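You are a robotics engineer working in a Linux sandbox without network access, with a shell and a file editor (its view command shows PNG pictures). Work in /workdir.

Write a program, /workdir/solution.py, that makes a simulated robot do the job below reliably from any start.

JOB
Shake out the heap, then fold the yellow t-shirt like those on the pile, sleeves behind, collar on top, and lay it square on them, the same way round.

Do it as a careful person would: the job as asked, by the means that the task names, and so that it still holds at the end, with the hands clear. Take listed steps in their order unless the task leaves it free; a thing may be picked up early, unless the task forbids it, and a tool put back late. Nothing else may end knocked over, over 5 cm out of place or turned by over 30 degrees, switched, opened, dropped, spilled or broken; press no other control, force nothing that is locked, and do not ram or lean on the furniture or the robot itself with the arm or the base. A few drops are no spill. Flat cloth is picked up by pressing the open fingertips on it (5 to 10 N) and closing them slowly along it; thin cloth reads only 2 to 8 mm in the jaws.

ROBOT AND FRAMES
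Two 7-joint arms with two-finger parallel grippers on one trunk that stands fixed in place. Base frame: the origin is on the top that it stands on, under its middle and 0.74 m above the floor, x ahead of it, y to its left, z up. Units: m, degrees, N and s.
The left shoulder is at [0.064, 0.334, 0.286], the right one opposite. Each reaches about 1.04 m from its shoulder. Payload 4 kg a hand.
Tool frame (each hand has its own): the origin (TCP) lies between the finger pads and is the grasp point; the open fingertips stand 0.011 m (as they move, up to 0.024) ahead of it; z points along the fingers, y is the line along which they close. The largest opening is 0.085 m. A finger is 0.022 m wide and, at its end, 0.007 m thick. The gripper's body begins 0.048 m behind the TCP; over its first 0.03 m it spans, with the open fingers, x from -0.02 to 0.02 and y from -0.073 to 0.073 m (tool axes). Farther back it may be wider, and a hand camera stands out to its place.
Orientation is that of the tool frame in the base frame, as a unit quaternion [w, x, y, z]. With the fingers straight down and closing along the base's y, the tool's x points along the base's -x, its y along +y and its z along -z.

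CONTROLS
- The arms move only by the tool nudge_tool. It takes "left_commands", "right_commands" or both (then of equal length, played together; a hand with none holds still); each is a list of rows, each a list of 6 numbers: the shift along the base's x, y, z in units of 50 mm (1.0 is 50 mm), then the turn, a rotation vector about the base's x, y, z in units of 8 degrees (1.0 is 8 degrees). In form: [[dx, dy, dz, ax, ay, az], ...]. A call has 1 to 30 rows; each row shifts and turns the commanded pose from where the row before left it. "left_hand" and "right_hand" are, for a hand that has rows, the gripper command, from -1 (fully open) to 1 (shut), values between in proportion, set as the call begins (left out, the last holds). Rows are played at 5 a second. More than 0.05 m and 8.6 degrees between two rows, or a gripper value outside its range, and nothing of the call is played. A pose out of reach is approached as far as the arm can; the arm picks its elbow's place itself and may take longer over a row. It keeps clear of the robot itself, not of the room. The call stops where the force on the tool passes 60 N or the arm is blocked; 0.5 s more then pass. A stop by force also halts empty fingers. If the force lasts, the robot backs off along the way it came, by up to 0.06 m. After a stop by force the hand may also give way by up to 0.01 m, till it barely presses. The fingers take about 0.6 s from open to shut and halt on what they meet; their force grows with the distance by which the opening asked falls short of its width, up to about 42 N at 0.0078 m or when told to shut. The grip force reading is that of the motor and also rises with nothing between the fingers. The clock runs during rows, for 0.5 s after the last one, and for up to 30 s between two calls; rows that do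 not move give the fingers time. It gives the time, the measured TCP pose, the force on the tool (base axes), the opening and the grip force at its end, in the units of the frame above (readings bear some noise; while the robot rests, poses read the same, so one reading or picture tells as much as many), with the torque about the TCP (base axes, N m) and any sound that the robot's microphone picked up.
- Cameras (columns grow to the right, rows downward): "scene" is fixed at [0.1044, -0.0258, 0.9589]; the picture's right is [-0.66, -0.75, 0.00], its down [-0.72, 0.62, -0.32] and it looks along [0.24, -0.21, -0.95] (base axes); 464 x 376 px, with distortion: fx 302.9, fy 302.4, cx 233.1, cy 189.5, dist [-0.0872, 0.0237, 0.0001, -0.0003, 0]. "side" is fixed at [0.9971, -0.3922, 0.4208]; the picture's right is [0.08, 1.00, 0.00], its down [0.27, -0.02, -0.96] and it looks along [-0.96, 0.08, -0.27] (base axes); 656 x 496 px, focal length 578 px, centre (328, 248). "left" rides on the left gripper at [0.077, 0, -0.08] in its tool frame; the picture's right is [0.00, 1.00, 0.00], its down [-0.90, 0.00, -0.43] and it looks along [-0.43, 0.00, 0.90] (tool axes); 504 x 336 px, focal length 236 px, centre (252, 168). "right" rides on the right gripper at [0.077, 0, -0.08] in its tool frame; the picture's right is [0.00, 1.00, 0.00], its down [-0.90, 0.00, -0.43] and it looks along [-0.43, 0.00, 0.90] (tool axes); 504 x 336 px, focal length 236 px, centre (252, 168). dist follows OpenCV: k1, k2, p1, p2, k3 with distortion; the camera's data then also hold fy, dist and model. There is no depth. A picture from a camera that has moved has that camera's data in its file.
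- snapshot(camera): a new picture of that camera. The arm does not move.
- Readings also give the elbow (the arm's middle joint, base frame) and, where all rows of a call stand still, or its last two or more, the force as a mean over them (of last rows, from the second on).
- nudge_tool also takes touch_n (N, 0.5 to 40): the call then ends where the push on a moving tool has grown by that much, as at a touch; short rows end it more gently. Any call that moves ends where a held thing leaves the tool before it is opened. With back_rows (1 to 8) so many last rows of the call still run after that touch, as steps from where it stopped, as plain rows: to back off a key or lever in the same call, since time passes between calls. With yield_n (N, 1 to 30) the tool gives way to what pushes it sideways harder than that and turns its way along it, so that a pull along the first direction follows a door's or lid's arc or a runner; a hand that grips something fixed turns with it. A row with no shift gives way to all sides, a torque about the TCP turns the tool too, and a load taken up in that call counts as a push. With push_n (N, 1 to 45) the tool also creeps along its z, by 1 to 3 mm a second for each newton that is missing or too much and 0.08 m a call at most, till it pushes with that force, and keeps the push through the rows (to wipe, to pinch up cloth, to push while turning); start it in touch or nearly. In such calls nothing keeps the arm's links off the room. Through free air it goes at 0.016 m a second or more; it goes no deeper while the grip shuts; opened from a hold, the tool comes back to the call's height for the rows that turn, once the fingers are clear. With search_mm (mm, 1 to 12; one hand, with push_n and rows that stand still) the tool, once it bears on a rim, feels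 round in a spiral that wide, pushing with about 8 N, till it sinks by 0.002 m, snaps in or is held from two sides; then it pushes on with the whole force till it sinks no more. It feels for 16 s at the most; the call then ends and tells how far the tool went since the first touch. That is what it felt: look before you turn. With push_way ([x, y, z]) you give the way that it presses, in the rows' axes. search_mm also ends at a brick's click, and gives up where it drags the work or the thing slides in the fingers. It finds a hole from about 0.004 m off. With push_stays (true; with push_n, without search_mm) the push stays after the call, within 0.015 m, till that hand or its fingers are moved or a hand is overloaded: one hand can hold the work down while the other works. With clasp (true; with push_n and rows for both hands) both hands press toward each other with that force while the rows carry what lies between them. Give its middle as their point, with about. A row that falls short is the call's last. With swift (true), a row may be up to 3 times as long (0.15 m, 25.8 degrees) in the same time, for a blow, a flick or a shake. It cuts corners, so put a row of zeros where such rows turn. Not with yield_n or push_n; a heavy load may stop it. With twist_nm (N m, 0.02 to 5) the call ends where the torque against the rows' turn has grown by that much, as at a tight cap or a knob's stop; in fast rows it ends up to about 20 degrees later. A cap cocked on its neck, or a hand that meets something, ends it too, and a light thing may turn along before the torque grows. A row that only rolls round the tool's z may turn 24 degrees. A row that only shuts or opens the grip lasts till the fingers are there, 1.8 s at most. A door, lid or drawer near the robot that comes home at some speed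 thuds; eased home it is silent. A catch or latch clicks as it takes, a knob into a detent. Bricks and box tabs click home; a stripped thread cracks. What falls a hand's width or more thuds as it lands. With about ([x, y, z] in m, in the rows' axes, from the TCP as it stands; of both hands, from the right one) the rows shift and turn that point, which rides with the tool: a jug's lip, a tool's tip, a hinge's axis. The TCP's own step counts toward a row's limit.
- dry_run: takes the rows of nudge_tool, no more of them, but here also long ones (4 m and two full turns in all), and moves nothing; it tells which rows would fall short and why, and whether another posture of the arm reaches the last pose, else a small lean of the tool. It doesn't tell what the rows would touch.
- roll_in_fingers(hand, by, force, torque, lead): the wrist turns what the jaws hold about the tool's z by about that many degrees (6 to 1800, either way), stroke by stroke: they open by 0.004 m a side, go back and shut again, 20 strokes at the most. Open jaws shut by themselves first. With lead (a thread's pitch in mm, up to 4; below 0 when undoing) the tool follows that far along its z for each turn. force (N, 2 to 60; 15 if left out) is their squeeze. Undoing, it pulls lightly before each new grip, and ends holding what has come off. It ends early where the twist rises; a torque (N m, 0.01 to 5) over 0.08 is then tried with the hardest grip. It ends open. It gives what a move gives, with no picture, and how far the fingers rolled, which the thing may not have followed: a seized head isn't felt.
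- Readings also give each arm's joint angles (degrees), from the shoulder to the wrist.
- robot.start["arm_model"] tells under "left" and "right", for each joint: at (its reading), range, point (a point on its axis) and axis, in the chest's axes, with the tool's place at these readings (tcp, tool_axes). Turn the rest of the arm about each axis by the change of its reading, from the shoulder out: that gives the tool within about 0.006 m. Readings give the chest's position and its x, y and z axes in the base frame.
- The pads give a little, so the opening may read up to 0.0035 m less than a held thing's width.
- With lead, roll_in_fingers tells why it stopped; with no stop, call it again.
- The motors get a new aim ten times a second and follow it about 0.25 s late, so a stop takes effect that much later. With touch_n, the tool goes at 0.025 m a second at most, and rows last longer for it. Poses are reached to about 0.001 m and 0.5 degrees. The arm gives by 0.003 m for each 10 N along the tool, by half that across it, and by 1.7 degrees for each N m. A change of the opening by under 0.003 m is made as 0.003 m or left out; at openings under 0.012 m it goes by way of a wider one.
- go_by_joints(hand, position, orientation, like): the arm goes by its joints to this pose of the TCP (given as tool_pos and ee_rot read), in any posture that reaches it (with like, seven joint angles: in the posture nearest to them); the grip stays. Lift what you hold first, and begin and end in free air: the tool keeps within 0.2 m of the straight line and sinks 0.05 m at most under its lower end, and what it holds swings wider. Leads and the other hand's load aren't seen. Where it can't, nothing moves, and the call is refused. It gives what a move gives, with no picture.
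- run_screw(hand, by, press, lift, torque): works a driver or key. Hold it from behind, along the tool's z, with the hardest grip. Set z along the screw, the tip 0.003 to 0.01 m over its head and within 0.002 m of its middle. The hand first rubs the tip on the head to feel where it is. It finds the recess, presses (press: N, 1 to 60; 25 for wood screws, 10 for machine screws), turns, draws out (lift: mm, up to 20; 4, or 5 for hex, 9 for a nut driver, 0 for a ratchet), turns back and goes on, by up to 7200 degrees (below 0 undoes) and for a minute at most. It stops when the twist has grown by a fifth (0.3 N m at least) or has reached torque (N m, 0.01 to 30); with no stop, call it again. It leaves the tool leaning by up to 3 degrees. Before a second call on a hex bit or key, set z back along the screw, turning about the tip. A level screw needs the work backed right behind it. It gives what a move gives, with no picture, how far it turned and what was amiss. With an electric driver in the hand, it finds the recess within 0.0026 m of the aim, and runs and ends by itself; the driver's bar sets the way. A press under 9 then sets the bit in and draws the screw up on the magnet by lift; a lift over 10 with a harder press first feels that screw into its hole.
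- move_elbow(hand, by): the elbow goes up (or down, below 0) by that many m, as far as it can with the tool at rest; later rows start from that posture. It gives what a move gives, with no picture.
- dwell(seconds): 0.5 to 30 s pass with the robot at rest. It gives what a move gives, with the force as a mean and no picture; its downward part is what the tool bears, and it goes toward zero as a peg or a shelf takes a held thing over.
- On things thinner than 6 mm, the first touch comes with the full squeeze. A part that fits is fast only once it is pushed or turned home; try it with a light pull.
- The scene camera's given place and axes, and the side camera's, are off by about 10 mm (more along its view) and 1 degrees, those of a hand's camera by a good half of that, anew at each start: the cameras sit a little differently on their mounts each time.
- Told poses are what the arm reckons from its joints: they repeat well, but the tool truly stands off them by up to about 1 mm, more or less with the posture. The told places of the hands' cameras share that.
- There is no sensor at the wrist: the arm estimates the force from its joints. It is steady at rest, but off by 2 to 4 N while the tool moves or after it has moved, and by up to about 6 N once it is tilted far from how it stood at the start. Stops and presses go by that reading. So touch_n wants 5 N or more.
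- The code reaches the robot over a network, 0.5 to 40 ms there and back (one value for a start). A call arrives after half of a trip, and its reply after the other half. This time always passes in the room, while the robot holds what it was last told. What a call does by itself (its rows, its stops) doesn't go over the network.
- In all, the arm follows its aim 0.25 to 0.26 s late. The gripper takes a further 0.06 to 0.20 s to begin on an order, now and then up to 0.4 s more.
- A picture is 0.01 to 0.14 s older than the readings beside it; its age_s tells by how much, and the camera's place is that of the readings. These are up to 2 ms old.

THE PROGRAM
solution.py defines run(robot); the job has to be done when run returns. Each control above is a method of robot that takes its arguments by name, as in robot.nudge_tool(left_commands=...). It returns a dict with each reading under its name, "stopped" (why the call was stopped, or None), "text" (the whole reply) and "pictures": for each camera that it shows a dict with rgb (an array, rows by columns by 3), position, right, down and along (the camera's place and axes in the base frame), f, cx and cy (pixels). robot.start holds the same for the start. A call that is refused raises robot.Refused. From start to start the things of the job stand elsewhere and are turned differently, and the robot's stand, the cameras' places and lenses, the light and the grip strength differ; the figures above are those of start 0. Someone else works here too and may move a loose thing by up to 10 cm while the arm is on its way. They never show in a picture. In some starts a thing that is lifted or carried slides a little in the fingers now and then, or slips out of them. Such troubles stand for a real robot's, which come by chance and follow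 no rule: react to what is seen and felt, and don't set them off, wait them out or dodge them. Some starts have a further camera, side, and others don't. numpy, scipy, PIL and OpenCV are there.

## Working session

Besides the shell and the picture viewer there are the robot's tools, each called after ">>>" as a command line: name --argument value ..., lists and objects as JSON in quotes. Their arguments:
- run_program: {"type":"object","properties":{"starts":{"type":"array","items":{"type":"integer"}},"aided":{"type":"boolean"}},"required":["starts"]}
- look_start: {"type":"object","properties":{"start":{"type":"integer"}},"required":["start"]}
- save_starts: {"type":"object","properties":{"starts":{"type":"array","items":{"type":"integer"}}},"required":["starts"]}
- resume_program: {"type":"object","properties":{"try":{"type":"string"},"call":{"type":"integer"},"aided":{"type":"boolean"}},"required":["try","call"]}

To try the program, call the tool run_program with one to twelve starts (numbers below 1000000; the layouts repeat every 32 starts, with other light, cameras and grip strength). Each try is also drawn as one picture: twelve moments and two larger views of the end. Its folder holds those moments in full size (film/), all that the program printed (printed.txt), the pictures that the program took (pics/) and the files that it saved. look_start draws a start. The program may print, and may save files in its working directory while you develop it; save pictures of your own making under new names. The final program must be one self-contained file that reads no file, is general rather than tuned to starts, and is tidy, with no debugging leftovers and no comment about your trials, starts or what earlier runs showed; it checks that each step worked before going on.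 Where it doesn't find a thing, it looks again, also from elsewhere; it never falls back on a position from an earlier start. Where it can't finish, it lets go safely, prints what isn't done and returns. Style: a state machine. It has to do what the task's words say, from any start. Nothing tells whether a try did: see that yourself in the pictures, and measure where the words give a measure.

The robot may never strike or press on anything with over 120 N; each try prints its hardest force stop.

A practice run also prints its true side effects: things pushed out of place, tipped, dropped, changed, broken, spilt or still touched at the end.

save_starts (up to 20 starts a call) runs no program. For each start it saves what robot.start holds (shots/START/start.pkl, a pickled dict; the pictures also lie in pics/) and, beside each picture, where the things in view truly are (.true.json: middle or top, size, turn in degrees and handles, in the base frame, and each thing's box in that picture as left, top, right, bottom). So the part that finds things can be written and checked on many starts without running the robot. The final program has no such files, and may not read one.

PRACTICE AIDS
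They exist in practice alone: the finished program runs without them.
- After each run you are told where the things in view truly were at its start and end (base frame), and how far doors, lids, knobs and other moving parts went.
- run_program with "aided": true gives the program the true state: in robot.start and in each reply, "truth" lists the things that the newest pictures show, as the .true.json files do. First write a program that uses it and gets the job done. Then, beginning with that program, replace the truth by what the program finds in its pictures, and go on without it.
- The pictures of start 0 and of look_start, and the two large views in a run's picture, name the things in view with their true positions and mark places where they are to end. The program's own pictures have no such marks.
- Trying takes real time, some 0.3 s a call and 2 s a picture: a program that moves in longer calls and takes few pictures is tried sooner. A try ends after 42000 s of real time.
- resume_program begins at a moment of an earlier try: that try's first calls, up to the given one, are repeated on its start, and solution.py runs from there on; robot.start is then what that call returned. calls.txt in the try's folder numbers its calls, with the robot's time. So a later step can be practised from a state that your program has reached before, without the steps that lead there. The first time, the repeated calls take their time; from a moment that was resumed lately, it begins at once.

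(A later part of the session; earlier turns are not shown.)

View /workdir/view/a.png

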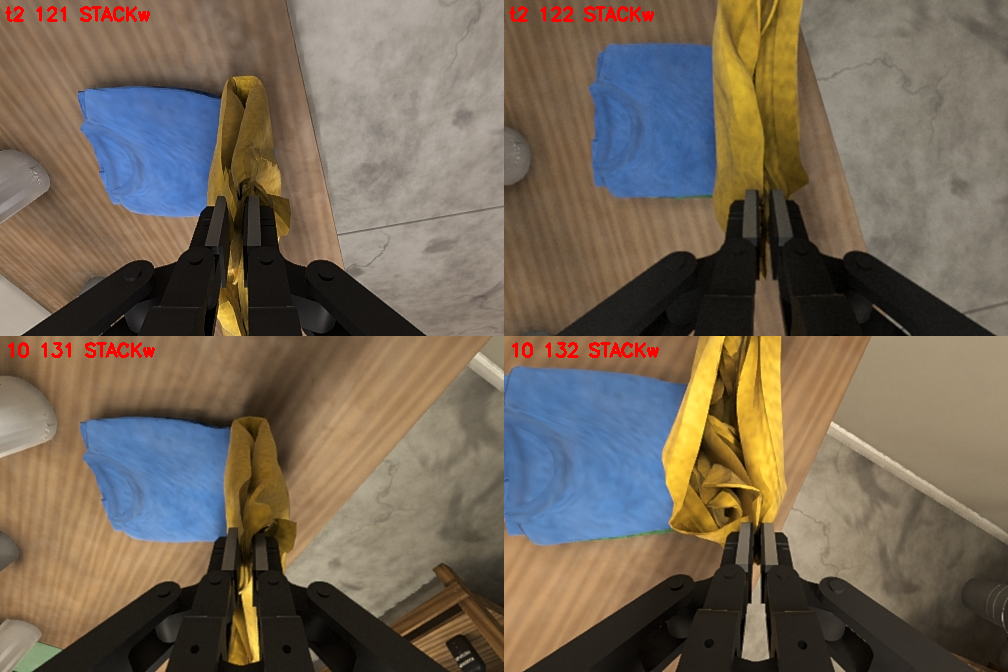

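```bash
cd /workdir; ls; ls dev; wc -l dev/final.py; ls runs | tail -30
```

```text
dev
mock
pics
runs
shots
solution.py
start0
view
base.py
build.sh
cal.py
cal2.py
cfg_calib.py
cfg_mock.py
cfg_reach.py
cfg_real.py
clear.py
cloth.py
crop.py
endv.py
exp1.py
exp2.py
exp3.py
exp4.py
exp5.py
exp6.py
exp7.py
final.py
final_v1.py
final_v2.py
final_v3.py
fitik.py
fitik2.py
jit.py
kin.py
kmock.py
mf.py
mock.py
montage.py
mounts.pkl
ort.py
piles.pkl
piles_all.pkl
render.py
show.py
solution_014.py
t1.py
t2.py
t3.py
tail.py
tails.pkl
tl.py
tp.py
ts.py
ts2.py
ts3.py
1217 dev/final.py
008_start2
009_start2
010_start0
010_start2
010_start3
010_start9
011_start9
012_start9
013_start9
014_start0
014_start1
014_start10
014_start19
014_start2
014_start3
015_start0
015_start1
015_start10
015_start12
015_start19
015_start2
015_start3
015_start9
m
m1
m2
m3
m4
m5
t1
```

```bash
cd /workdir; sed -n 1,420p dev/final.py
```

```text
"""Shake out a heaped t-shirt, fold it, and lay it on the pile of folded shirts.

The job is a state machine (class Job):

  CALIBRATE   find how each hand's camera sits on its mount
  SURVEY      find the shirt and the pile
  PICK_UP     take the heap anywhere, lift it and shake it out
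  REGRASP     hand over hand, take the lowest point, until two corners are held
  LAY_OUT     shake the shirt between the hands, draw it onto the table, read its outline
  TAKE_TIPS   take both sleeve tips; laying it out by them bares the hem
  TAKE_HEM    take both hem corners
  TURN_OVER   if it would come to lie face up: lay it crosswise and change hands
  DRAPE       lay it flat and face down, hem toward the robot
  FOLD_LEFT, FOLD_RIGHT   fold each side with its sleeve onto the back
  FOLD_HALF   bring the hem up to the shoulders
  STACK       take the packet by its shoulders and turn it over onto the pile
  INSPECT     compare it with the pile
  RECOVER     after a setback, begin again from what is still held

Lengths are in m and angles in degrees. A pose is [x, y, z, yaw, lean x, lean y]: the place of
the fingertips, the heading of the hand's camera side (the jaws close at right angles to it),
and how far the fingers point away from straight down, toward x and toward y.
"""
from collections import Counter
from contextlib import suppress
from enum import Enum, auto
from itertools import combinations

import cv2
import numpy as np
from scipy import ndimage
from scipy.optimize import least_squares
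from scipy.spatial.transform import Rotation

# The robot and its table.
HANDS = ("left", "right")
SIGN = {"left": 1, "right": -1}
OTHER = {"left": "right", "right": "left"}
SHOULDER = {"left": np.array([0.06, 0.33, 0.286]), "right": np.array([0.06, -0.33, 0.286])}
TIP_AHEAD = 0.024       # shut fingertips ahead of the TCP
WRIST_BEHIND = 0.334    # wrist behind the fingertips
BASE_CLEARANCE = 0.082  # from a fingertip to the axis of an arm's base
OPEN = 0.085
EMPTY = 0.0008          # shut jaws that read less than this hold nothing
FREE_ROWS = 212         # rows of a hand's picture that its own fingers leave free
TABLE_FRONT = 0.55
TABLE_RIGHT = -0.38
HANG_X = 0.44           # the shirt is hung up here, on the middle line, over the table
TIME_LIMIT = 750.0

# The shirt, lying flat: u across it, v from the hem toward the collar.
HEM, ARMPIT, CUFF = (0.175, 0.0), (0.173, 0.285), (0.214, 0.283)
TIP, SHOULDER_SEAM, NECK = (0.253, 0.385), (0.15, 0.443), (0.056, 0.478)
SHOULDER_U = 0.082      # the folded shirt is carried by its shoulders, this far from its middle
CLOTH_STIFFNESS = 230   # N/m, between two hands
PILE_TOP = 0.041


class Setback(Exception):
    """A step did not work, but the job can be taken up again."""


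class GiveUp(Exception):
    """The job cannot be finished."""


# ---------------------------------------------------------------- geometry

def unit(heading):
    return np.array([np.cos(np.radians(heading)), np.sin(np.radians(heading))])


def heading_of(vector):
    return np.degrees(np.arctan2(vector[1], vector[0]))


def nearest_angle(angle, near, period=360):
    return near + (angle - near + period / 2) % period - period / 2


def pose(x, y, z, yaw=0.0, lean_x=0.0, lean_y=0.0):
    return np.array([x, y, z, yaw, lean_x, lean_y], float)


def raised(place, by):
    return place + pose(0, 0, by)


def at_height(place, z):
    return raised(place, z - place[2])


def orientation(place):
    lean = Rotation.from_rotvec([place[5], -place[4], 0], degrees=True)
    return lean * Rotation.from_euler("xz", [180, place[3]], degrees=True)


def finger_axis(place):
    return orientation(place).apply([0, 0, 1])


def wrist_of(place):
    return place[:3] - WRIST_BEHIND * finger_axis(place)


def level(hand, x, y, z, lean=88):
    """A pose with the fingers about level, pointing at the other hand's side, camera on top."""
    return pose(x, y, z, -90 * SIGN[hand], 0, -lean * SIGN[hand])


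def beyond_reach(hand, place):
    """By how much the wrist would be too near to its shoulder or too far from it."""
    distance = np.linalg.norm(wrist_of(place) - SHOULDER[hand])
    return max(0.255 - distance, distance - 0.7, 0)


def leaned_into_reach(hand, place, heading):
    """The pose, leaned along a heading as little as brings it within reach, or as near as may be."""
    leaned = [place + pose(0, 0, 0, 0, *(lean * unit(heading))) for lean in sorted(range(-27, 28, 3), key=abs)]
    return min(leaned, key=lambda place: beyond_reach(hand, place))


def pinch_pose(hand, point, closing):
    """A reachable pose at a point of the table whose jaws close about along a heading."""
    toward = heading_of(point - SHOULDER[hand][:2])
    for off in (0, 20, -20, 40, -40, 60, -60, 90):
        yaw = nearest_angle(closing + off + 90, toward, 180)
        place = leaned_into_reach(hand, pose(*point, 0, yaw), yaw)
        if not beyond_reach(hand, place):
            return place
    raise Setback("the cloth lies out of reach")


class Frame:
    """Axes on the table: v along a heading, u to the left of it."""

    def __init__(self, origin, heading):
        self.origin, self.heading = np.array(origin, float), heading
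        self.axes = np.array([unit(heading + 90), unit(heading)])

    def xy(self, uv):
        return self.origin + np.asarray(uv) @ self.axes

    def uv(self, xy):
        return (np.asarray(xy)[..., :2] - self.origin) @ self.axes.T

    def shifted(self, u, v, turn=0.0):
        return Frame(self.xy((u, v)), self.heading + turn)

    def pose(self, u, v, z, yaw=0.0, lean_u=0.0, lean_v=0.0):
        return pose(*self.xy((u, v)), z, self.heading + yaw, *(np.array([lean_u, lean_v]) @ self.axes))


# ---------------------------------------------------------------- seeing

def colour_ratios(picture):
    """Logarithms of red over green and of blue over green, and the green itself."""
    rgb = cv2.GaussianBlur(picture["rgb"].astype(np.float32), (0, 0), 0.6) + 6
    return np.log(rgb[..., 0] / rgb[..., 1]), np.log(rgb[..., 2] / rgb[..., 1]), rgb[..., 1]


def yellow(picture):
    red, blue, green = colour_ratios(picture)
    plain = -blue - 1.5 * np.abs(red - 0.15) > 0.5
    glaring = (green > 225) & (-blue > 0.15) & (-blue > 3.5 * red) & (red > -0.05)
    return plain | glaring


def project(picture, points):
    """Columns and rows at which points show in a picture."""
    rays = points - picture["position"]
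    scale = picture["f"] / np.maximum(rays @ picture["along"], 1e-3)
    return picture["cx"] + scale * (rays @ picture["right"]), picture["cy"] + scale * (rays @ picture["down"])


def rays_of(picture, columns, rows):
    """The rays through some pixels, each of length 1 along the camera's view."""
    return picture["along"] + (np.multiply.outer(columns - picture["cx"], picture["right"])
                               + np.multiply.outer(rows - picture["cy"], picture["down"])) / picture["f"]


def remounted(picture, error):
    """The picture with its camera shifted (m) and turned (radians) in the camera's own axes."""
    names = "right", "down", "along"
    axes = np.array([picture[name] for name in names])
    turned = Rotation.from_rotvec(error[3:]).as_matrix().T @ axes
    return {**picture, **dict(zip(names, turned)), "position": picture["position"] + error[:3] @ axes}


def features(picture):
    """Pixels and descriptions of the distinct spots in a hand's picture, its own fingers left out."""
    grey = cv2.cvtColor(picture["rgb"], cv2.COLOR_RGB2GRAY)
    free = np.zeros_like(grey)
    free[:FREE_ROWS - 8] = free[:300, 185:320] = 1
    finder = cv2.SIFT_create(contrastThreshold=0.006, edgeThreshold=8, enable_precise_upscale=True)
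    spots, descriptions = finder.detectAndCompute(grey, free)
    return np.array([spot.pt for spot in spots]), descriptions


def crossing(a, b, pixels_a, pixels_b):
    """By how much the rays through matching pixels of two pictures miss each other, and at what height."""
    rays_a, rays_b = rays_of(a, *pixels_a.T), rays_of(b, *pixels_b.T)
    normals, baseline = np.cross(rays_a, rays_b), b["position"] - a["position"]
    sizes = np.linalg.norm(normals, axis=1) + 1e-9
    depths = np.sum(np.cross(baseline, rays_b) * normals, axis=1) / sizes ** 2
    return normals @ baseline / sizes, a["position"][2] + depths * rays_a[:, 2]


def mounting_error(pictures):
    """The shift and turn of a hand's camera with which its pictures of the table agree best, or None."""
    spots, pairs = [features(picture) for picture in pictures], []
    for a, b in combinations([index for index, (pixels, _) in enumerate(spots) if len(pixels) > 1], 2):
        found = np.array([(best.queryIdx, best.trainIdx)
                          for best, second in cv2.BFMatcher().knnMatch(spots[a][1], spots[b][1], k=2)
                          if best.distance < 0.8 * second.distance], int).reshape(-1, 2)
        pixels_a, pixels_b = spots[a][0][found[:, 0]], spots[b][0][found[:, 1]]
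        miss, height = crossing(pictures[a], pictures[b], pixels_a, pixels_b)
        likely = (np.abs(miss) < 0.025) & (np.abs(height) < 0.12)
        pairs.append((a, b, pixels_a[likely], pixels_b[likely]))

    def misfits(error):
        """The error in parts of a usual one, then the misses in mm."""
        views = [remounted(picture, error) for picture in pictures]
        return np.concatenate([error / np.repeat([0.005, 0.009], 3)]
                              + [1000 * crossing(views[a], views[b], *pixels)[0] for a, b, *pixels in pairs])

    error = np.zeros(6)
    for loss in ("soft_l1", "cauchy"):
        error = least_squares(misfits, error, loss=loss, x_scale=0.005).x
    return error if np.sum(np.abs(misfits(error)) < 1.5) > 60 else None


def largest_part(mask):
    labels, count = ndimage.label(mask)
    if count == 0:
        return mask
    return labels == 1 + np.argmax(np.bincount(labels.ravel())[1:])


class TopView:
    """A picture laid onto a level plane, as a grid over the table."""

    CELL = 0.002
    CORNER = np.array([-0.1, -0.55])
    SHAPE = (400, 650)

    def __init__(self, picture, height):
        cells = np.moveaxis(np.indices(self.SHAPE), 0, -1) * self.CELL + self.CORNER
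        columns, rows = project(picture, np.dstack([cells, np.full(self.SHAPE, height)]))
        self.maps = columns.astype(np.float32), rows.astype(np.float32)

    def sample(self, image):
        return cv2.remap(image.astype(np.float32), *self.maps, cv2.INTER_LINEAR)

    def blob(self, mask):
        """The largest patch of a picture's mask, on the grid and without holes."""
        patch = largest_part(ndimage.binary_opening(self.sample(mask) > 0.5, iterations=2))
        return ndimage.binary_fill_holes(patch)

    def points(self, cells):
        return np.argwhere(cells) * self.CELL + self.CORNER


class Shirt:
    """The yellow cloth as one picture shows it from above."""

    def __init__(self, picture, height=0.008):
        view = TopView(picture, height)
        self.cells = view.blob(yellow(picture))
        self.points = view.points(self.cells)
        self.area = len(self.points) * TopView.CELL ** 2
        red, blue, _ = colour_ratios(picture)
        self.bluish = view.points((view.sample(blue - red) > 0.2) & self.cells)

    def shows_print(self, pile=None):
        """Whether the print on the chest shows; blue that a pile may show through a gap is left out."""
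        points = self.bluish[pile.gap(self.bluish) > 0.024] if pile else self.bluish
        return len(points) * TopView.CELL ** 2 > 1.5e-4

    def corner(self, near, outward, radius=0.06):
        """The point near a place that lies farthest along a heading, or None."""
        points = self.points[np.linalg.norm(self.points - near, axis=1) < radius]
        if len(points) < 30:
            return None
        reach = points @ unit(outward)
        tip = points[reach > reach.max() - 0.004].mean(axis=0)
        return tip + (reach.max() - tip @ unit(outward)) * unit(outward)

    def fit(self, outline, frame):
        """Lay an outline on the cloth's edge, starting from a frame: the misfit and its frame."""
        gap = ndimage.distance_transform_edt(self.cells == ndimage.binary_erosion(self.cells))
        gap = np.minimum(gap * TopView.CELL, 0.04)
        dots = np.concatenate([np.linspace(a, b, int(np.linalg.norm(b - a) / 0.015) + 1, endpoint=False)
                               for a, b in zip(outline, outline[1:])])
        dots = dots[dots[:, 1] > 0.11]
        shifts = np.mgrid[-0.06:0.061:0.005, -0.11:0.031:0.005].reshape(2, -1).T
        best = np.inf, frame
        for turn in range(-18, 19, 2):
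            turned = frame.shifted(0, 0, turn)
            places = turned.xy(shifts[:, None] + dots)
            cells = np.clip(np.rint((places - TopView.CORNER) / TopView.CELL), 0, np.array(TopView.SHAPE) - 1)
            misfit = gap[tuple(cells.astype(int).T)].T
            misfit = np.where(places[..., 0] > TABLE_FRONT + 0.03, np.minimum(misfit, 0.015), misfit).mean(axis=1)
            if misfit.min() < best[0]:
                best = misfit.min(), turned.shifted(*shifts[misfit.argmin()])
        return best

    def span(self, frame, v):
        """The least and the greatest u of the cloth at a v of a frame."""
        uv = frame.uv(self.points)
        across = uv[np.abs(uv[:, 1] - v) < 0.003, 0]
        if len(across) == 0:
            raise Setback("the shirt is shorter than it should be")
        return np.array([across.min(), across.max()])

    def body_frame(self, heading):
        """The frame of a shirt that lies hem first, from the middle of its hem along its sides."""
        frame = Frame(self.points.mean(axis=0), heading)
        for _ in range(2):
            frame = frame.shifted(0, np.percentile(frame.uv(self.points)[:, 1], 0.5))
            stations = np.arange(0.04, 0.22, 0.01)
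            slope, offset = np.polyfit(stations, [self.span(frame, v).mean() for v in stations], 1)
            frame = frame.shifted(offset, 0, np.degrees(np.arctan(slope)))
        return frame


def rectangle(points, heading):
    """The frame at the middle of the rectangle round some points, and its width and length."""
    angle = cv2.minAreaRect((points * 1000).astype(np.float32))[2]
    frame = Frame(points.mean(axis=0), nearest_angle(angle, heading, 90))
    low, high = np.percentile(frame.uv(points), [0.2, 99.8], axis=0)
    return frame.shifted(*(low + high) / 2), high - low


def shoulder_line(points, frame, beyond):
    """The frame midway between the shoulders, the far corners of the cloth beyond a v of a frame."""
    uv = frame.uv(points)
    uv = uv[np.abs(uv[:, 0]) < 0.15]
    if np.sum(uv[:, 1] > beyond) < 1000:
        raise Setback("the shoulders are not where they should be")
    chest = uv[np.abs(uv[:, 1] - np.percentile(uv[:, 1], 99.5) + 0.06) < 0.015, 0]
    middle = np.percentile(chest, [0.5, 99.5]).mean()
    sides = [uv[np.abs(uv[:, 0] - middle - sign * SHOULDER_U) < 0.01, 1] for sign in (1, -1)]
    if min(map(len, sides)) == 0:
        raise Setback("the shoulders are not where they should be")
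    return frame.shifted(middle, min(side.max() for side in sides))


class Pile:
    """The top shirt of the pile; its frame's v points away from the collar."""

    def __init__(self, frame, size):
        self.frame, self.size = frame, size

    def gap(self, points):
        """How far points of the table lie outside the pile; below zero on it."""
        out = np.abs(self.frame.uv(points)) - self.size / 2
        return np.linalg.norm(np.maximum(out, 0), axis=-1) + np.minimum(out.max(axis=-1), 0)

    @classmethod
    def find(cls, picture):
        view = TopView(picture, PILE_TOP - 0.014)
        red, blue, _ = colour_ratios(picture)
        rows, columns = np.indices(red.shape)
        rays = rays_of(picture, columns, rows)
        y = picture["position"][1] + rays[..., 1] * picture["position"][2] / np.maximum(-rays[..., 2], 1e-3)
        dyed = (red < -0.25) & (blue - red > 0.3) & (y > TABLE_RIGHT + 0.1)
        cells = view.blob(dyed)
        if cells.sum() * TopView.CELL ** 2 < 0.03:
            return None
        top_colour = np.median(view.sample(blue)[cells])
        points = view.points(view.blob(dyed & (np.abs(blue - top_colour) < 0.4)))
        if len(points) * TopView.CELL ** 2 < 0.03:
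            return None
        frame, size = rectangle(points, 0)
        # Its shaded rim does not show in the top shirt's colour.
        return cls(frame, size + 0.012) if 0.17 < size.min() and size.max() < 0.3 else None


def hanging_mask(picture):
    """The yellow cloth that hangs into a hand's picture from above."""
    labels, _ = ndimage.label(ndimage.binary_opening(yellow(picture)[:FREE_ROWS]))
    return ndimage.binary_fill_holes(np.isin(labels, labels[1][labels[1] > 0]))


def lowest_pixel(picture):
    """Column and row of the lowest end of the hanging cloth, or None."""
    rows, columns = np.nonzero(hanging_mask(picture))
    if len(rows) < 150:
        return None
    return np.array([columns[rows >= rows.max() - 8].mean(), rows.max()])


def shading(picture, mask):
    """Light and shade on the cloth, against a plain ground."""
    shade = cv2.GaussianBlur(np.log(picture["rgb"][:FREE_ROWS, :, :2].mean(axis=2, dtype=np.float32) + 8), (0, 0), 0.7)
    return np.where(mask, shade - np.median(shade[mask]), np.float32(0.5))


def likeness(a, b):
    """How well two pictures agree round each pixel."""
    def mean(image):
        return cv2.blur(image, (9, 9))

    spread = (mean(a * a) - mean(a) ** 2) * (mean(b * b) - mean(b) ** 2)
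    return (mean(a * b) - mean(a) * mean(b)) / np.sqrt(np.abs(spread) + 1e-8) - 2 * np.minimum(np.abs(a - b), 0.3)


def hanging_surface(pictures):
    """Points on the lower end of hanging cloth: each pixel of the first picture, at the depth
    at which the other pictures agree best with it."""
    masks = [hanging_mask(picture) for picture in pictures]
    shades = [shading(picture, mask) for picture, mask in zip(pictures, masks)]
    rows, columns = np.nonzero(masks[0])
    window = np.s_[max(rows.max() - 60, 0):rows.max() + 6, max(columns.min() - 5, 0):columns.max() + 6]
    rows, columns = (index[window] for index in np.indices(masks[0].shape))
    cloth, eye, rays = masks[0][window], pictures[0]["position"], rays_of(pictures[0], columns, rows)
    depths, scores = 1 / np.linspace(1 / 0.1, 1 / 0.4, 100), []
    for depth in depths:
        score = 0
```

```bash
cd /workdir; sed -n 420,830p dev/final.py
```

```text
        score = 0
        for picture, shade in zip(pictures[1:], shades[1:]):
            maps = [coordinate.astype(np.float32) for coordinate in project(picture, eye + depth * rays)]
            score += likeness(shades[0][window], cv2.remap(shade, *maps, cv2.INTER_LINEAR, None, cv2.BORDER_REPLICATE))
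        scores.append(cv2.GaussianBlur(score * cloth, (0, 0), 6))
    return (eye + depths[np.argmax(scores, axis=0), None] * rays)[cloth]


def lowest_tail(cloth):
    """The middle of the lowest few centimetres of hanging cloth, at the height of its end."""
    bottom = np.partition(cloth[:, 2], 10)[10]
    end = cloth[cloth[:, 2] <= bottom + 0.005]
    end = end[np.argmin(np.linalg.norm(end - np.median(end, axis=0), axis=1))]
    tail = cloth[(cloth[:, 2] < bottom + 0.03) & (np.linalg.norm(cloth[:, :2] - end[:2], axis=1) < 0.035)]
    return np.r_[np.median(tail[:, :2], axis=0), bottom]


def mirrored(point):
    return -point[0], point[1]


def hung_from(left, right, between):
    """The part of the shirt's outline between two held corners, in the frame of the hands."""
    left, right, between = np.array(left), np.array(right), np.array(between)
    across = (left - right) / np.linalg.norm(left - right)
    points = np.vstack([left, between, right]) - (left + right) / 2
    return np.c_[points @ across, np.abs(points @ [-across[1], across[0]])]


_SLEEVE_AND_COLLAR = [ARMPIT, CUFF, TIP, SHOULDER_SEAM, NECK, mirrored(NECK), mirrored(SHOULDER_SEAM)]
BY_HEM_CORNER_AND_TIP = hung_from(HEM, mirrored(TIP), _SLEEVE_AND_COLLAR)
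BY_TIPS = hung_from(TIP, mirrored(TIP), [CUFF, ARMPIT, HEM, mirrored(HEM), mirrored(ARMPIT), mirrored(CUFF)])


# ---------------------------------------------------------------- moving

class Arms:
    """Both arms, moved by poses of the fingertips."""

    def __init__(self, robot):
        self.robot, self.readings = robot, robot.start
        self.mounts = dict.fromkeys(HANDS, np.zeros(6))

    @property
    def time(self):
        return self.readings["time"]

    def pose(self, hand):
        w, x, y, z = self.readings[hand + "_ee_rot"]
        turn = Rotation.from_quat([x, y, z, w])
        axis = turn.apply([0, 0, 1])
        lean = np.degrees(np.arccos(np.clip(-axis[2], -1, 1))) * unit(heading_of(axis))
        place = pose(*(self.readings[hand + "_tool_pos"] + TIP_AHEAD * axis), 0, *lean)
        yaw = heading_of((Rotation.from_rotvec([lean[1], -lean[0], 0], degrees=True).inv() * turn).apply([1, 0, 0]))
        # Of the yaws a full turn apart, the one that the wrist's last joint stands at.
        toward = heading_of(place[:2] - SHOULDER[hand][:2])
        place[3] = nearest_angle(yaw, toward - SIGN[hand] * self.readings[hand + "_joint angles"][6])
        return place

    def holds(self, hand):
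        return EMPTY < self.readings[hand + "_opening"] < 0.02

    def expect_hold(self, *hands):
        for hand in hands:
            if not self.holds(hand):
                raise Setback(f"the {hand} hand holds no cloth")

    def tension(self):
        """How hard the cloth draws the hands toward each other."""
        return (self.readings["right_ft_force"][1] - self.readings["left_ft_force"][1]) / 2

    def look(self, hand):
        return remounted(self.robot.snapshot(camera=hand)["pictures"][hand], self.mounts[hand])

    def _call(self, control, **arguments):
        try:
            self.readings = control(**arguments)
        except self.robot.Refused as refusal:
            raise Setback(f"a move was refused ({refusal})") from None
        if self.readings["stopped"] and "touch_n" not in arguments:
            raise Setback(f"a move was stopped ({self.readings['stopped']})")

    def _play(self, rows, widths, **options):
        for hand, width in widths.items():
            options[hand + "_hand"] = float(np.clip(1 - 2 * width / OPEN, -1, 1))
        for first in range(0, max(map(len, rows.values())), 30):
            commands = {hand + "_commands": np.asarray(part[first:first + 30], float).tolist()
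                        for hand, part in rows.items()}
            self._call(self.robot.nudge_tool, **commands, **options)

    def move(self, paths, widths=None, step=0.09, turn=20):
        """Lead each hand through its poses, in step, by at most so much a row, and see that it arrives."""
        widths = widths or {}
        tracks = self._follow({**{hand: [self.pose(hand)] for hand in widths}, **paths}, widths, step, turn)
        misses = self._misses(tracks)
        if misses[-1] > 0.012:
            # Long rows fall short where the joints must turn fast: go the rest of the way in short ones.
            reached = min(np.argmin(misses), len(misses) - 2)
            self._follow({hand: track[reached + 1:] for hand, track in tracks.items()}, {}, 0.025, 6)
            if self._misses(tracks)[-1] > 0.03:
                raise Setback("a hand did not get where it was sent")

    def _misses(self, tracks):
        """How far the hands stand from each stage of their tracks; 10 degrees count as 0.02 m."""
        weights = np.repeat([1, 0.002], 3)
        return np.max([np.linalg.norm((track - self.pose(hand)) * weights, axis=1)
                       for hand, track in tracks.items()], axis=0)

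    def _follow(self, paths, widths, step, turn, **options):
        tracks = {hand: [self.pose(hand)] for hand in paths}
        for leg in range(max(map(len, paths.values()))):
            ways = {hand: path[min(leg, len(path) - 1)] - tracks[hand][-1] for hand, path in paths.items()}
            count = max(max(np.linalg.norm(way[:3]) / step, np.linalg.norm(way[3:]) / turn) for way in ways.values())
            for hand, way in ways.items():
                tracks[hand] += list(tracks[hand][-1] + np.linspace(0, way, max(int(np.ceil(count)), 1) + 1)[1:])
        if step > 0.045 or turn > 8:
            options["swift"] = True
        self._play({hand: list(map(self._row, track, track[1:])) for hand, track in tracks.items()}, widths, **options)
        return tracks

    def touch(self, hand, place):
        """Go toward a pose until the hand meets something."""
        self._follow({hand: [place]}, {}, 0.01, 8, touch_n=6)

    @staticmethod
    def _row(start, end):
        shift = end[:3] - start[:3] - TIP_AHEAD * (finger_axis(end) - finger_axis(start))
        turn = (orientation(end) * orientation(start).inv()).as_rotvec(degrees=True)
        return np.r_[shift / 0.05, turn / 8]

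    def grip(self, hands, width, **options):
        self._play({hand: np.zeros((1, 6)) for hand in hands}, dict.fromkeys(hands, width), **options)

    def wait(self, seconds):
        self._call(self.robot.dwell, seconds=seconds)

    def shake(self, hands, height, times=2):
        down, up = [0, 0, -height / 0.05, 0, 0, 0], [0, 0, height / 0.05, 0, 0, 0]
        self._play({hand: [down, up] * times for hand in hands}, {}, swift=True)
        self.expect_hold(*hands)

    def raise_elbows(self, hands, limit=35):
        """Bring up an elbow that has swung far round the line from shoulder to wrist."""
        for hand in hands:
            line = wrist_of(self.pose(hand)) - SHOULDER[hand]
            out = np.cross(line, self.readings[hand + "_elbow"] - SHOULDER[hand])
            upright = np.cross(line, [0, 0, 1])
            if out @ upright < np.cos(np.radians(limit)) * np.linalg.norm(out) * np.linalg.norm(upright):
                self._call(self.robot.move_elbow, hand=hand, by=0.3)

    def unwind(self, hands):
        """Undo the twist that an upright upper arm gathers between its first and third joints."""
        self.raise_elbows(hands)
        for hand in hands:
            angles = list(self.readings[hand + "_joint angles"])
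            if abs(angles[2]) > 30 and abs(angles[1]) < 25:
                angles[:3] = nearest_angle(angles[0] - angles[2], 0), 0, 0
                with suppress(self.robot.Refused):
                    self.readings = self.robot.go_by_joints(hand=hand, position=self.readings[hand + "_tool_pos"],
                                                            orientation=self.readings[hand + "_ee_rot"], like=angles)

    def hover(self, places, width, via=None, height=0.07):
        """Bring the opened hands above their places."""
        via = via or {}
        self.move({hand: via.get(hand, []) + [raised(place, height)] for hand, place in places.items()},
                  dict.fromkeys(places, width))
        self.raise_elbows(places)

    def pinch(self, places, slack=None):
        """Press the fingertips on flat cloth and close them along it, shifting by the slack."""
        self.move({hand: [raised(place, 0.003 + 0.011 * np.sin(np.radians(np.linalg.norm(place[4:]))))]
                   for hand, place in places.items()}, step=0.035, turn=8)
        rows = {hand: np.zeros((3, 6)) for hand in places}
        for hand, shift in (slack or {}).items():
            rows[hand][2, :2] = shift / 0.05
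        self._play(rows, {}, push_n=7)
        self.grip(places, 0, push_n=7)

    def let_go(self, paths, width=0.024):
        """Open a little and follow paths that stroke the pinched cloth flat."""
        self.grip(paths, width)
        self.move(paths, step=0.06)


# ---------------------------------------------------------------- the job

class State(Enum):
    CALIBRATE = auto()
    SURVEY = auto()
    PICK_UP = auto()
    REGRASP = auto()
    LAY_OUT = auto()
    TAKE_TIPS = auto()
    TAKE_HEM = auto()
    TURN_OVER = auto()
    DRAPE = auto()
    FOLD_LEFT = auto()
    FOLD_RIGHT = auto()
    FOLD_HALF = auto()
    STACK = auto()
    INSPECT = auto()
    RECOVER = auto()
    DONE = auto()


class Job:
    """Each state is the method of its name, which returns the next state."""

    TABLE_VIEW = pose(0.38, -0.13, 0.445, 0, 5)
    PACKET_VIEW = pose(0.4, -0.13, 0.33, 0, 7)
    PILE_VIEW = pose(0.32, 0.27, 0.336, 0, 11)
    # Frames to fold in, at the middle of the hem; its right corner is as near to the arm's base as may be.
    WORKPLACES = [Frame((0.105, -0.271), heading).shifted(HEM[0], 0) for heading in (0, -2, -4)]

    def __init__(self, robot):
        self.arms = Arms(robot)
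        self.state = State.CALIBRATE
        self.pile = None        # the pile, as last seen
        self.shirt = None       # the shirt, as last seen
        self.heaped = True      # the shirt still lies as it was found
        self.holder = None      # the hand by which the shirt hangs
        self.grabs = 0          # lowest points taken since it was picked up
        self.drop = None        # how far it is expected to hang down from that hand
        self.visits = Counter()  # how often each state was entered since it was picked up
        self.span = None        # distance of the hands at which it is just taut
        self.targets = {}       # corners to take next: hand -> (point, outward heading)
        self.face_up = False    # draped by its hem as it is, it would lie face up

    def run(self):
        try:
            while self.state is not State.DONE:
                if self.arms.time > TIME_LIMIT:
                    raise GiveUp("the time is up")
                self.step()
            print("The shirt lies folded on the pile.")
        except GiveUp as reason:
            self.put_down()
            print(f"Not done: the shirt is not neatly folded on the pile; {reason} ({self.state.name}).")

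    def step(self):
        self.visits[self.state] += 1
        try:
            self.state = getattr(self, self.state.name.lower())()
        except (Setback, ValueError, IndexError) as setback:  # the last two: a picture that makes no sense
            print(f"{self.state.name}: {setback}.")
            if self.state is State.RECOVER:
                self.arms.wait(2)
            self.state = State.RECOVER

    # ---- looking

    def clear_of_table(self, hand):
        """A hand's pose, taken up from the table and away from the arms' bases and the other hand."""
        x, y, z, *turn = self.arms.pose(hand)
        too_near = max(0.24 - np.linalg.norm(self.arms.pose(OTHER[hand])[:3] - (x, y, z)), 0)
        return pose(max(x, 0.17), y + SIGN[hand] * too_near / 2, max(z, 0.18), *turn)

    def pile_view(self):
        if self.pile is None:
            return self.PILE_VIEW
        x, y = self.pile.frame.origin
        return pose(max(x - 0.02, 0.3), y, *self.PILE_VIEW[2:])

    def step_back(self, view=TABLE_VIEW):
        """Open hands: the right one looks down on the table, the left one on the pile."""
        self.arms.move({"left": [self.clear_of_table("left"), self.pile_view()],
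                        "right": [self.clear_of_table("right"), view]}, dict.fromkeys(HANDS, OPEN))
        self.arms.unwind(HANDS)

    def see_shirt(self, height=0.008):
        """Look for the shirt with the right hand, from other places too if need be."""
        start = self.arms.pose("right")
        for shift in (None, (0.1, 0, 0.05), (0, -0.15, 0.05), (0.05, 0.12, 0.1)):
            if shift:
                self.arms.move({"right": [start + pose(*shift)]})
            self.shirt = Shirt(self.arms.look("right"), height)
            if self.shirt.area > 0.01:
                return self.shirt
        raise GiveUp("it is nowhere to be seen on the table")

    def see_pile(self):
        """Look for the pile with the left hand, from other places too if need be."""
        start = self.arms.pose("left")
        for shift in (None, (0, 0, 0.12), (0.05, 0.15, 0.1), (0.1, -0.08, 0.1)):
            if shift:
                self.arms.move({"left": [start + pose(*shift)]})
            pile = Pile.find(self.arms.look("left"))
            if pile:
                self.pile = pile
                return pile
        raise GiveUp("the pile is nowhere to be seen")

    def workplace(self):
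        """The frame in which to fold: the straightest one whose left sleeve is clear of the pile."""
        sleeve = np.linspace(CUFF, TIP, 10) + (0.01, 0)
        clear = [frame for frame in self.WORKPLACES if self.pile.gap(frame.xy(sleeve)).min() > 0.004]
        return (clear + self.WORKPLACES[-1:])[0]

    def calibrate(self):
        arms, pictures = self.arms, {hand: [] for hand in HANDS}
        places = {"left": pose(0.34, 0.25, 0.3), "right": pose(0.38, -0.2, 0.3)}
        arms.move({hand: [self.clear_of_table(hand)] for hand in HANDS}, dict.fromkeys(HANDS, OPEN))
        for change in (pose(0, 0, 0, -90), pose(-0.03, 0, 0.03, 0, 25), pose(0, 0, 0, 90), pose(0, 0, 0.08, 0, 5)):
            arms.move({hand: [places[hand] + change] for hand in HANDS})
            for hand in HANDS:
                pictures[hand].append(arms.look(hand))
        for hand in HANDS:
            error = mounting_error(pictures[hand])
            if error is None:
                print(f"The {hand} camera could not be checked; it is taken to sit as told.")
            else:
                arms.mounts[hand] = error
        return State.SURVEY

    # ---- shaking out

    def survey(self):
        self.step_back()
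        self.see_shirt(0.05 if self.heaped else 0.015)
        if self.pile is None:
            self.see_pile()
        return State.PICK_UP

    def pick_up(self):
        arms = self.arms
        arms.move({"right": [level("right", 0.52, -0.33, 0.3)]})
        if self.heaped:
            self.heaped = False
            self.grasp_heap()
        else:
            self.pinch_anywhere()
        arms.expect_hold("left")
        self.holder, self.grabs, self.drop = "left", 0, 0.3
        self.visits.clear()
        arms.move({"left": [at_height(arms.pose("left"), 0.3), level("left", HANG_X, 0, 0.58)]})
        arms.shake(["left"], 0.13, times=3)
        return State.REGRASP

    def grasp_heap(self):
        """Close the left hand on the top folds of the heap, wherever it lies by then."""
        arms, middle = self.arms, self.shirt.points.mean(axis=0)
        for _ in range(3):
            arms.move({"left": [pose(*middle, 0.26, -90)]})
            heap = Shirt(arms.look("left"), 0.06)
            if heap.area < 0.005:
                raise Setback("the heap is no longer where it was seen")
            seen, middle = middle, heap.points.mean(axis=0)
            if np.linalg.norm(middle - seen) < 0.03:
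                break
        arms.move({"left": [pose(*middle, 0.15, -90), pose(*middle, 0.05, -90)]}, step=0.05)
        arms.grip(["left"], 0)

    def pinch_anywhere(self):
        """Pinch the shirt with the left hand near an end of it, however high it lies there."""
        points = self.shirt.points
        handy = points[(points[:, 0] > 0.18) & (points[:, 0] < TABLE_FRONT - 0.02) & (points[:, 1] > -0.3)
                       & (np.linalg.norm(points - SHOULDER["left"][:2], axis=1) > 0.2)]
        if len(handy) == 0:
            handy = points
        middle = handy.mean(axis=0)
        end = handy[np.argmax(np.linalg.norm(handy - middle, axis=1))]
        outward = heading_of(end - middle)
        place = pinch_pose("left", end - 0.025 * unit(outward), outward)
        self.arms.hover({"left": place}, 0.05, height=0.08)
        self.arms.touch("left", raised(place, -0.005))
        self.arms.grip(["left"], 0, push_n=7)

    def regrasp(self):
        arms, holder, seeker = self.arms, self.holder, OTHER[self.holder]
        if self.visits[State.REGRASP] > 10:
            self.put_down()
            return State.SURVEY
        tail = self.find_tail()
        length = arms.pose(holder)[2] - tail[2]
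        grab = level(seeker, *tail, lean=100)
        grab[:3] += 0.026 * finger_axis(grab)
        before = grab + pose(0, 0.1 * SIGN[seeker], -0.03)
        arms.move({seeker: [before, raised(grab, -0.03), raised(grab, 0.026)]}, step=0.05)
        arms.grip([seeker], 0)
        if not arms.holds(seeker):
            arms.move({seeker: [before]}, {seeker: OPEN})
            arms.shake([holder], 0.1)
            return State.REGRASP
        self.holder, self.grabs, self.drop = seeker, self.grabs + 1, 0.5
        # The hands part and come to one height, so that the cloth hangs free between them.
        apart = min(length, 0.5) / 4
        middle = (arms.pose(holder)[2] + tail[2]) / 2
        paths = {holder: [level(holder, HANG_X, apart * SIGN[holder], middle + apart)],
                 seeker: [level(seeker, HANG_X, apart * SIGN[seeker], middle - apart)]}
        if self.grabs >= 2 and length > 0.485 or self.grabs >= 3 and length > 0.44:
            self.visits[State.TAKE_TIPS] = 0
            self.span = min(length - 0.01, 0.49)
            self.spread(paths, {hand: -90 * SIGN[hand] for hand in HANDS})
            return State.LAY_OUT
        for hand in HANDS:
            paths[hand].append(level(hand, HANG_X, 1.2 * apart * SIGN[hand], 0.6))
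        arms.move(paths)
        arms.expect_hold(seeker)
        arms.move({holder: [arms.pose(holder), arms.pose(holder) + pose(0, 0.07 * SIGN[holder], -0.03)],
                   seeker: [arms.pose(seeker), raised(arms.pose(seeker), 0.08)]}, {holder: OPEN})
        return State.REGRASP

    def find_tail(self):
        """Hang the shirt up and find its lowest point from three views of the free hand."""
        arms, holder, seeker = self.arms, self.holder, OTHER[self.holder]
        top, eye = self.drop + 0.29, 0.28

        def view(x=0.0, z=0.0):
            return level(seeker, HANG_X + x, 0.17 * SIGN[seeker], eye + z, lean=98)

        for _ in range(5):
```

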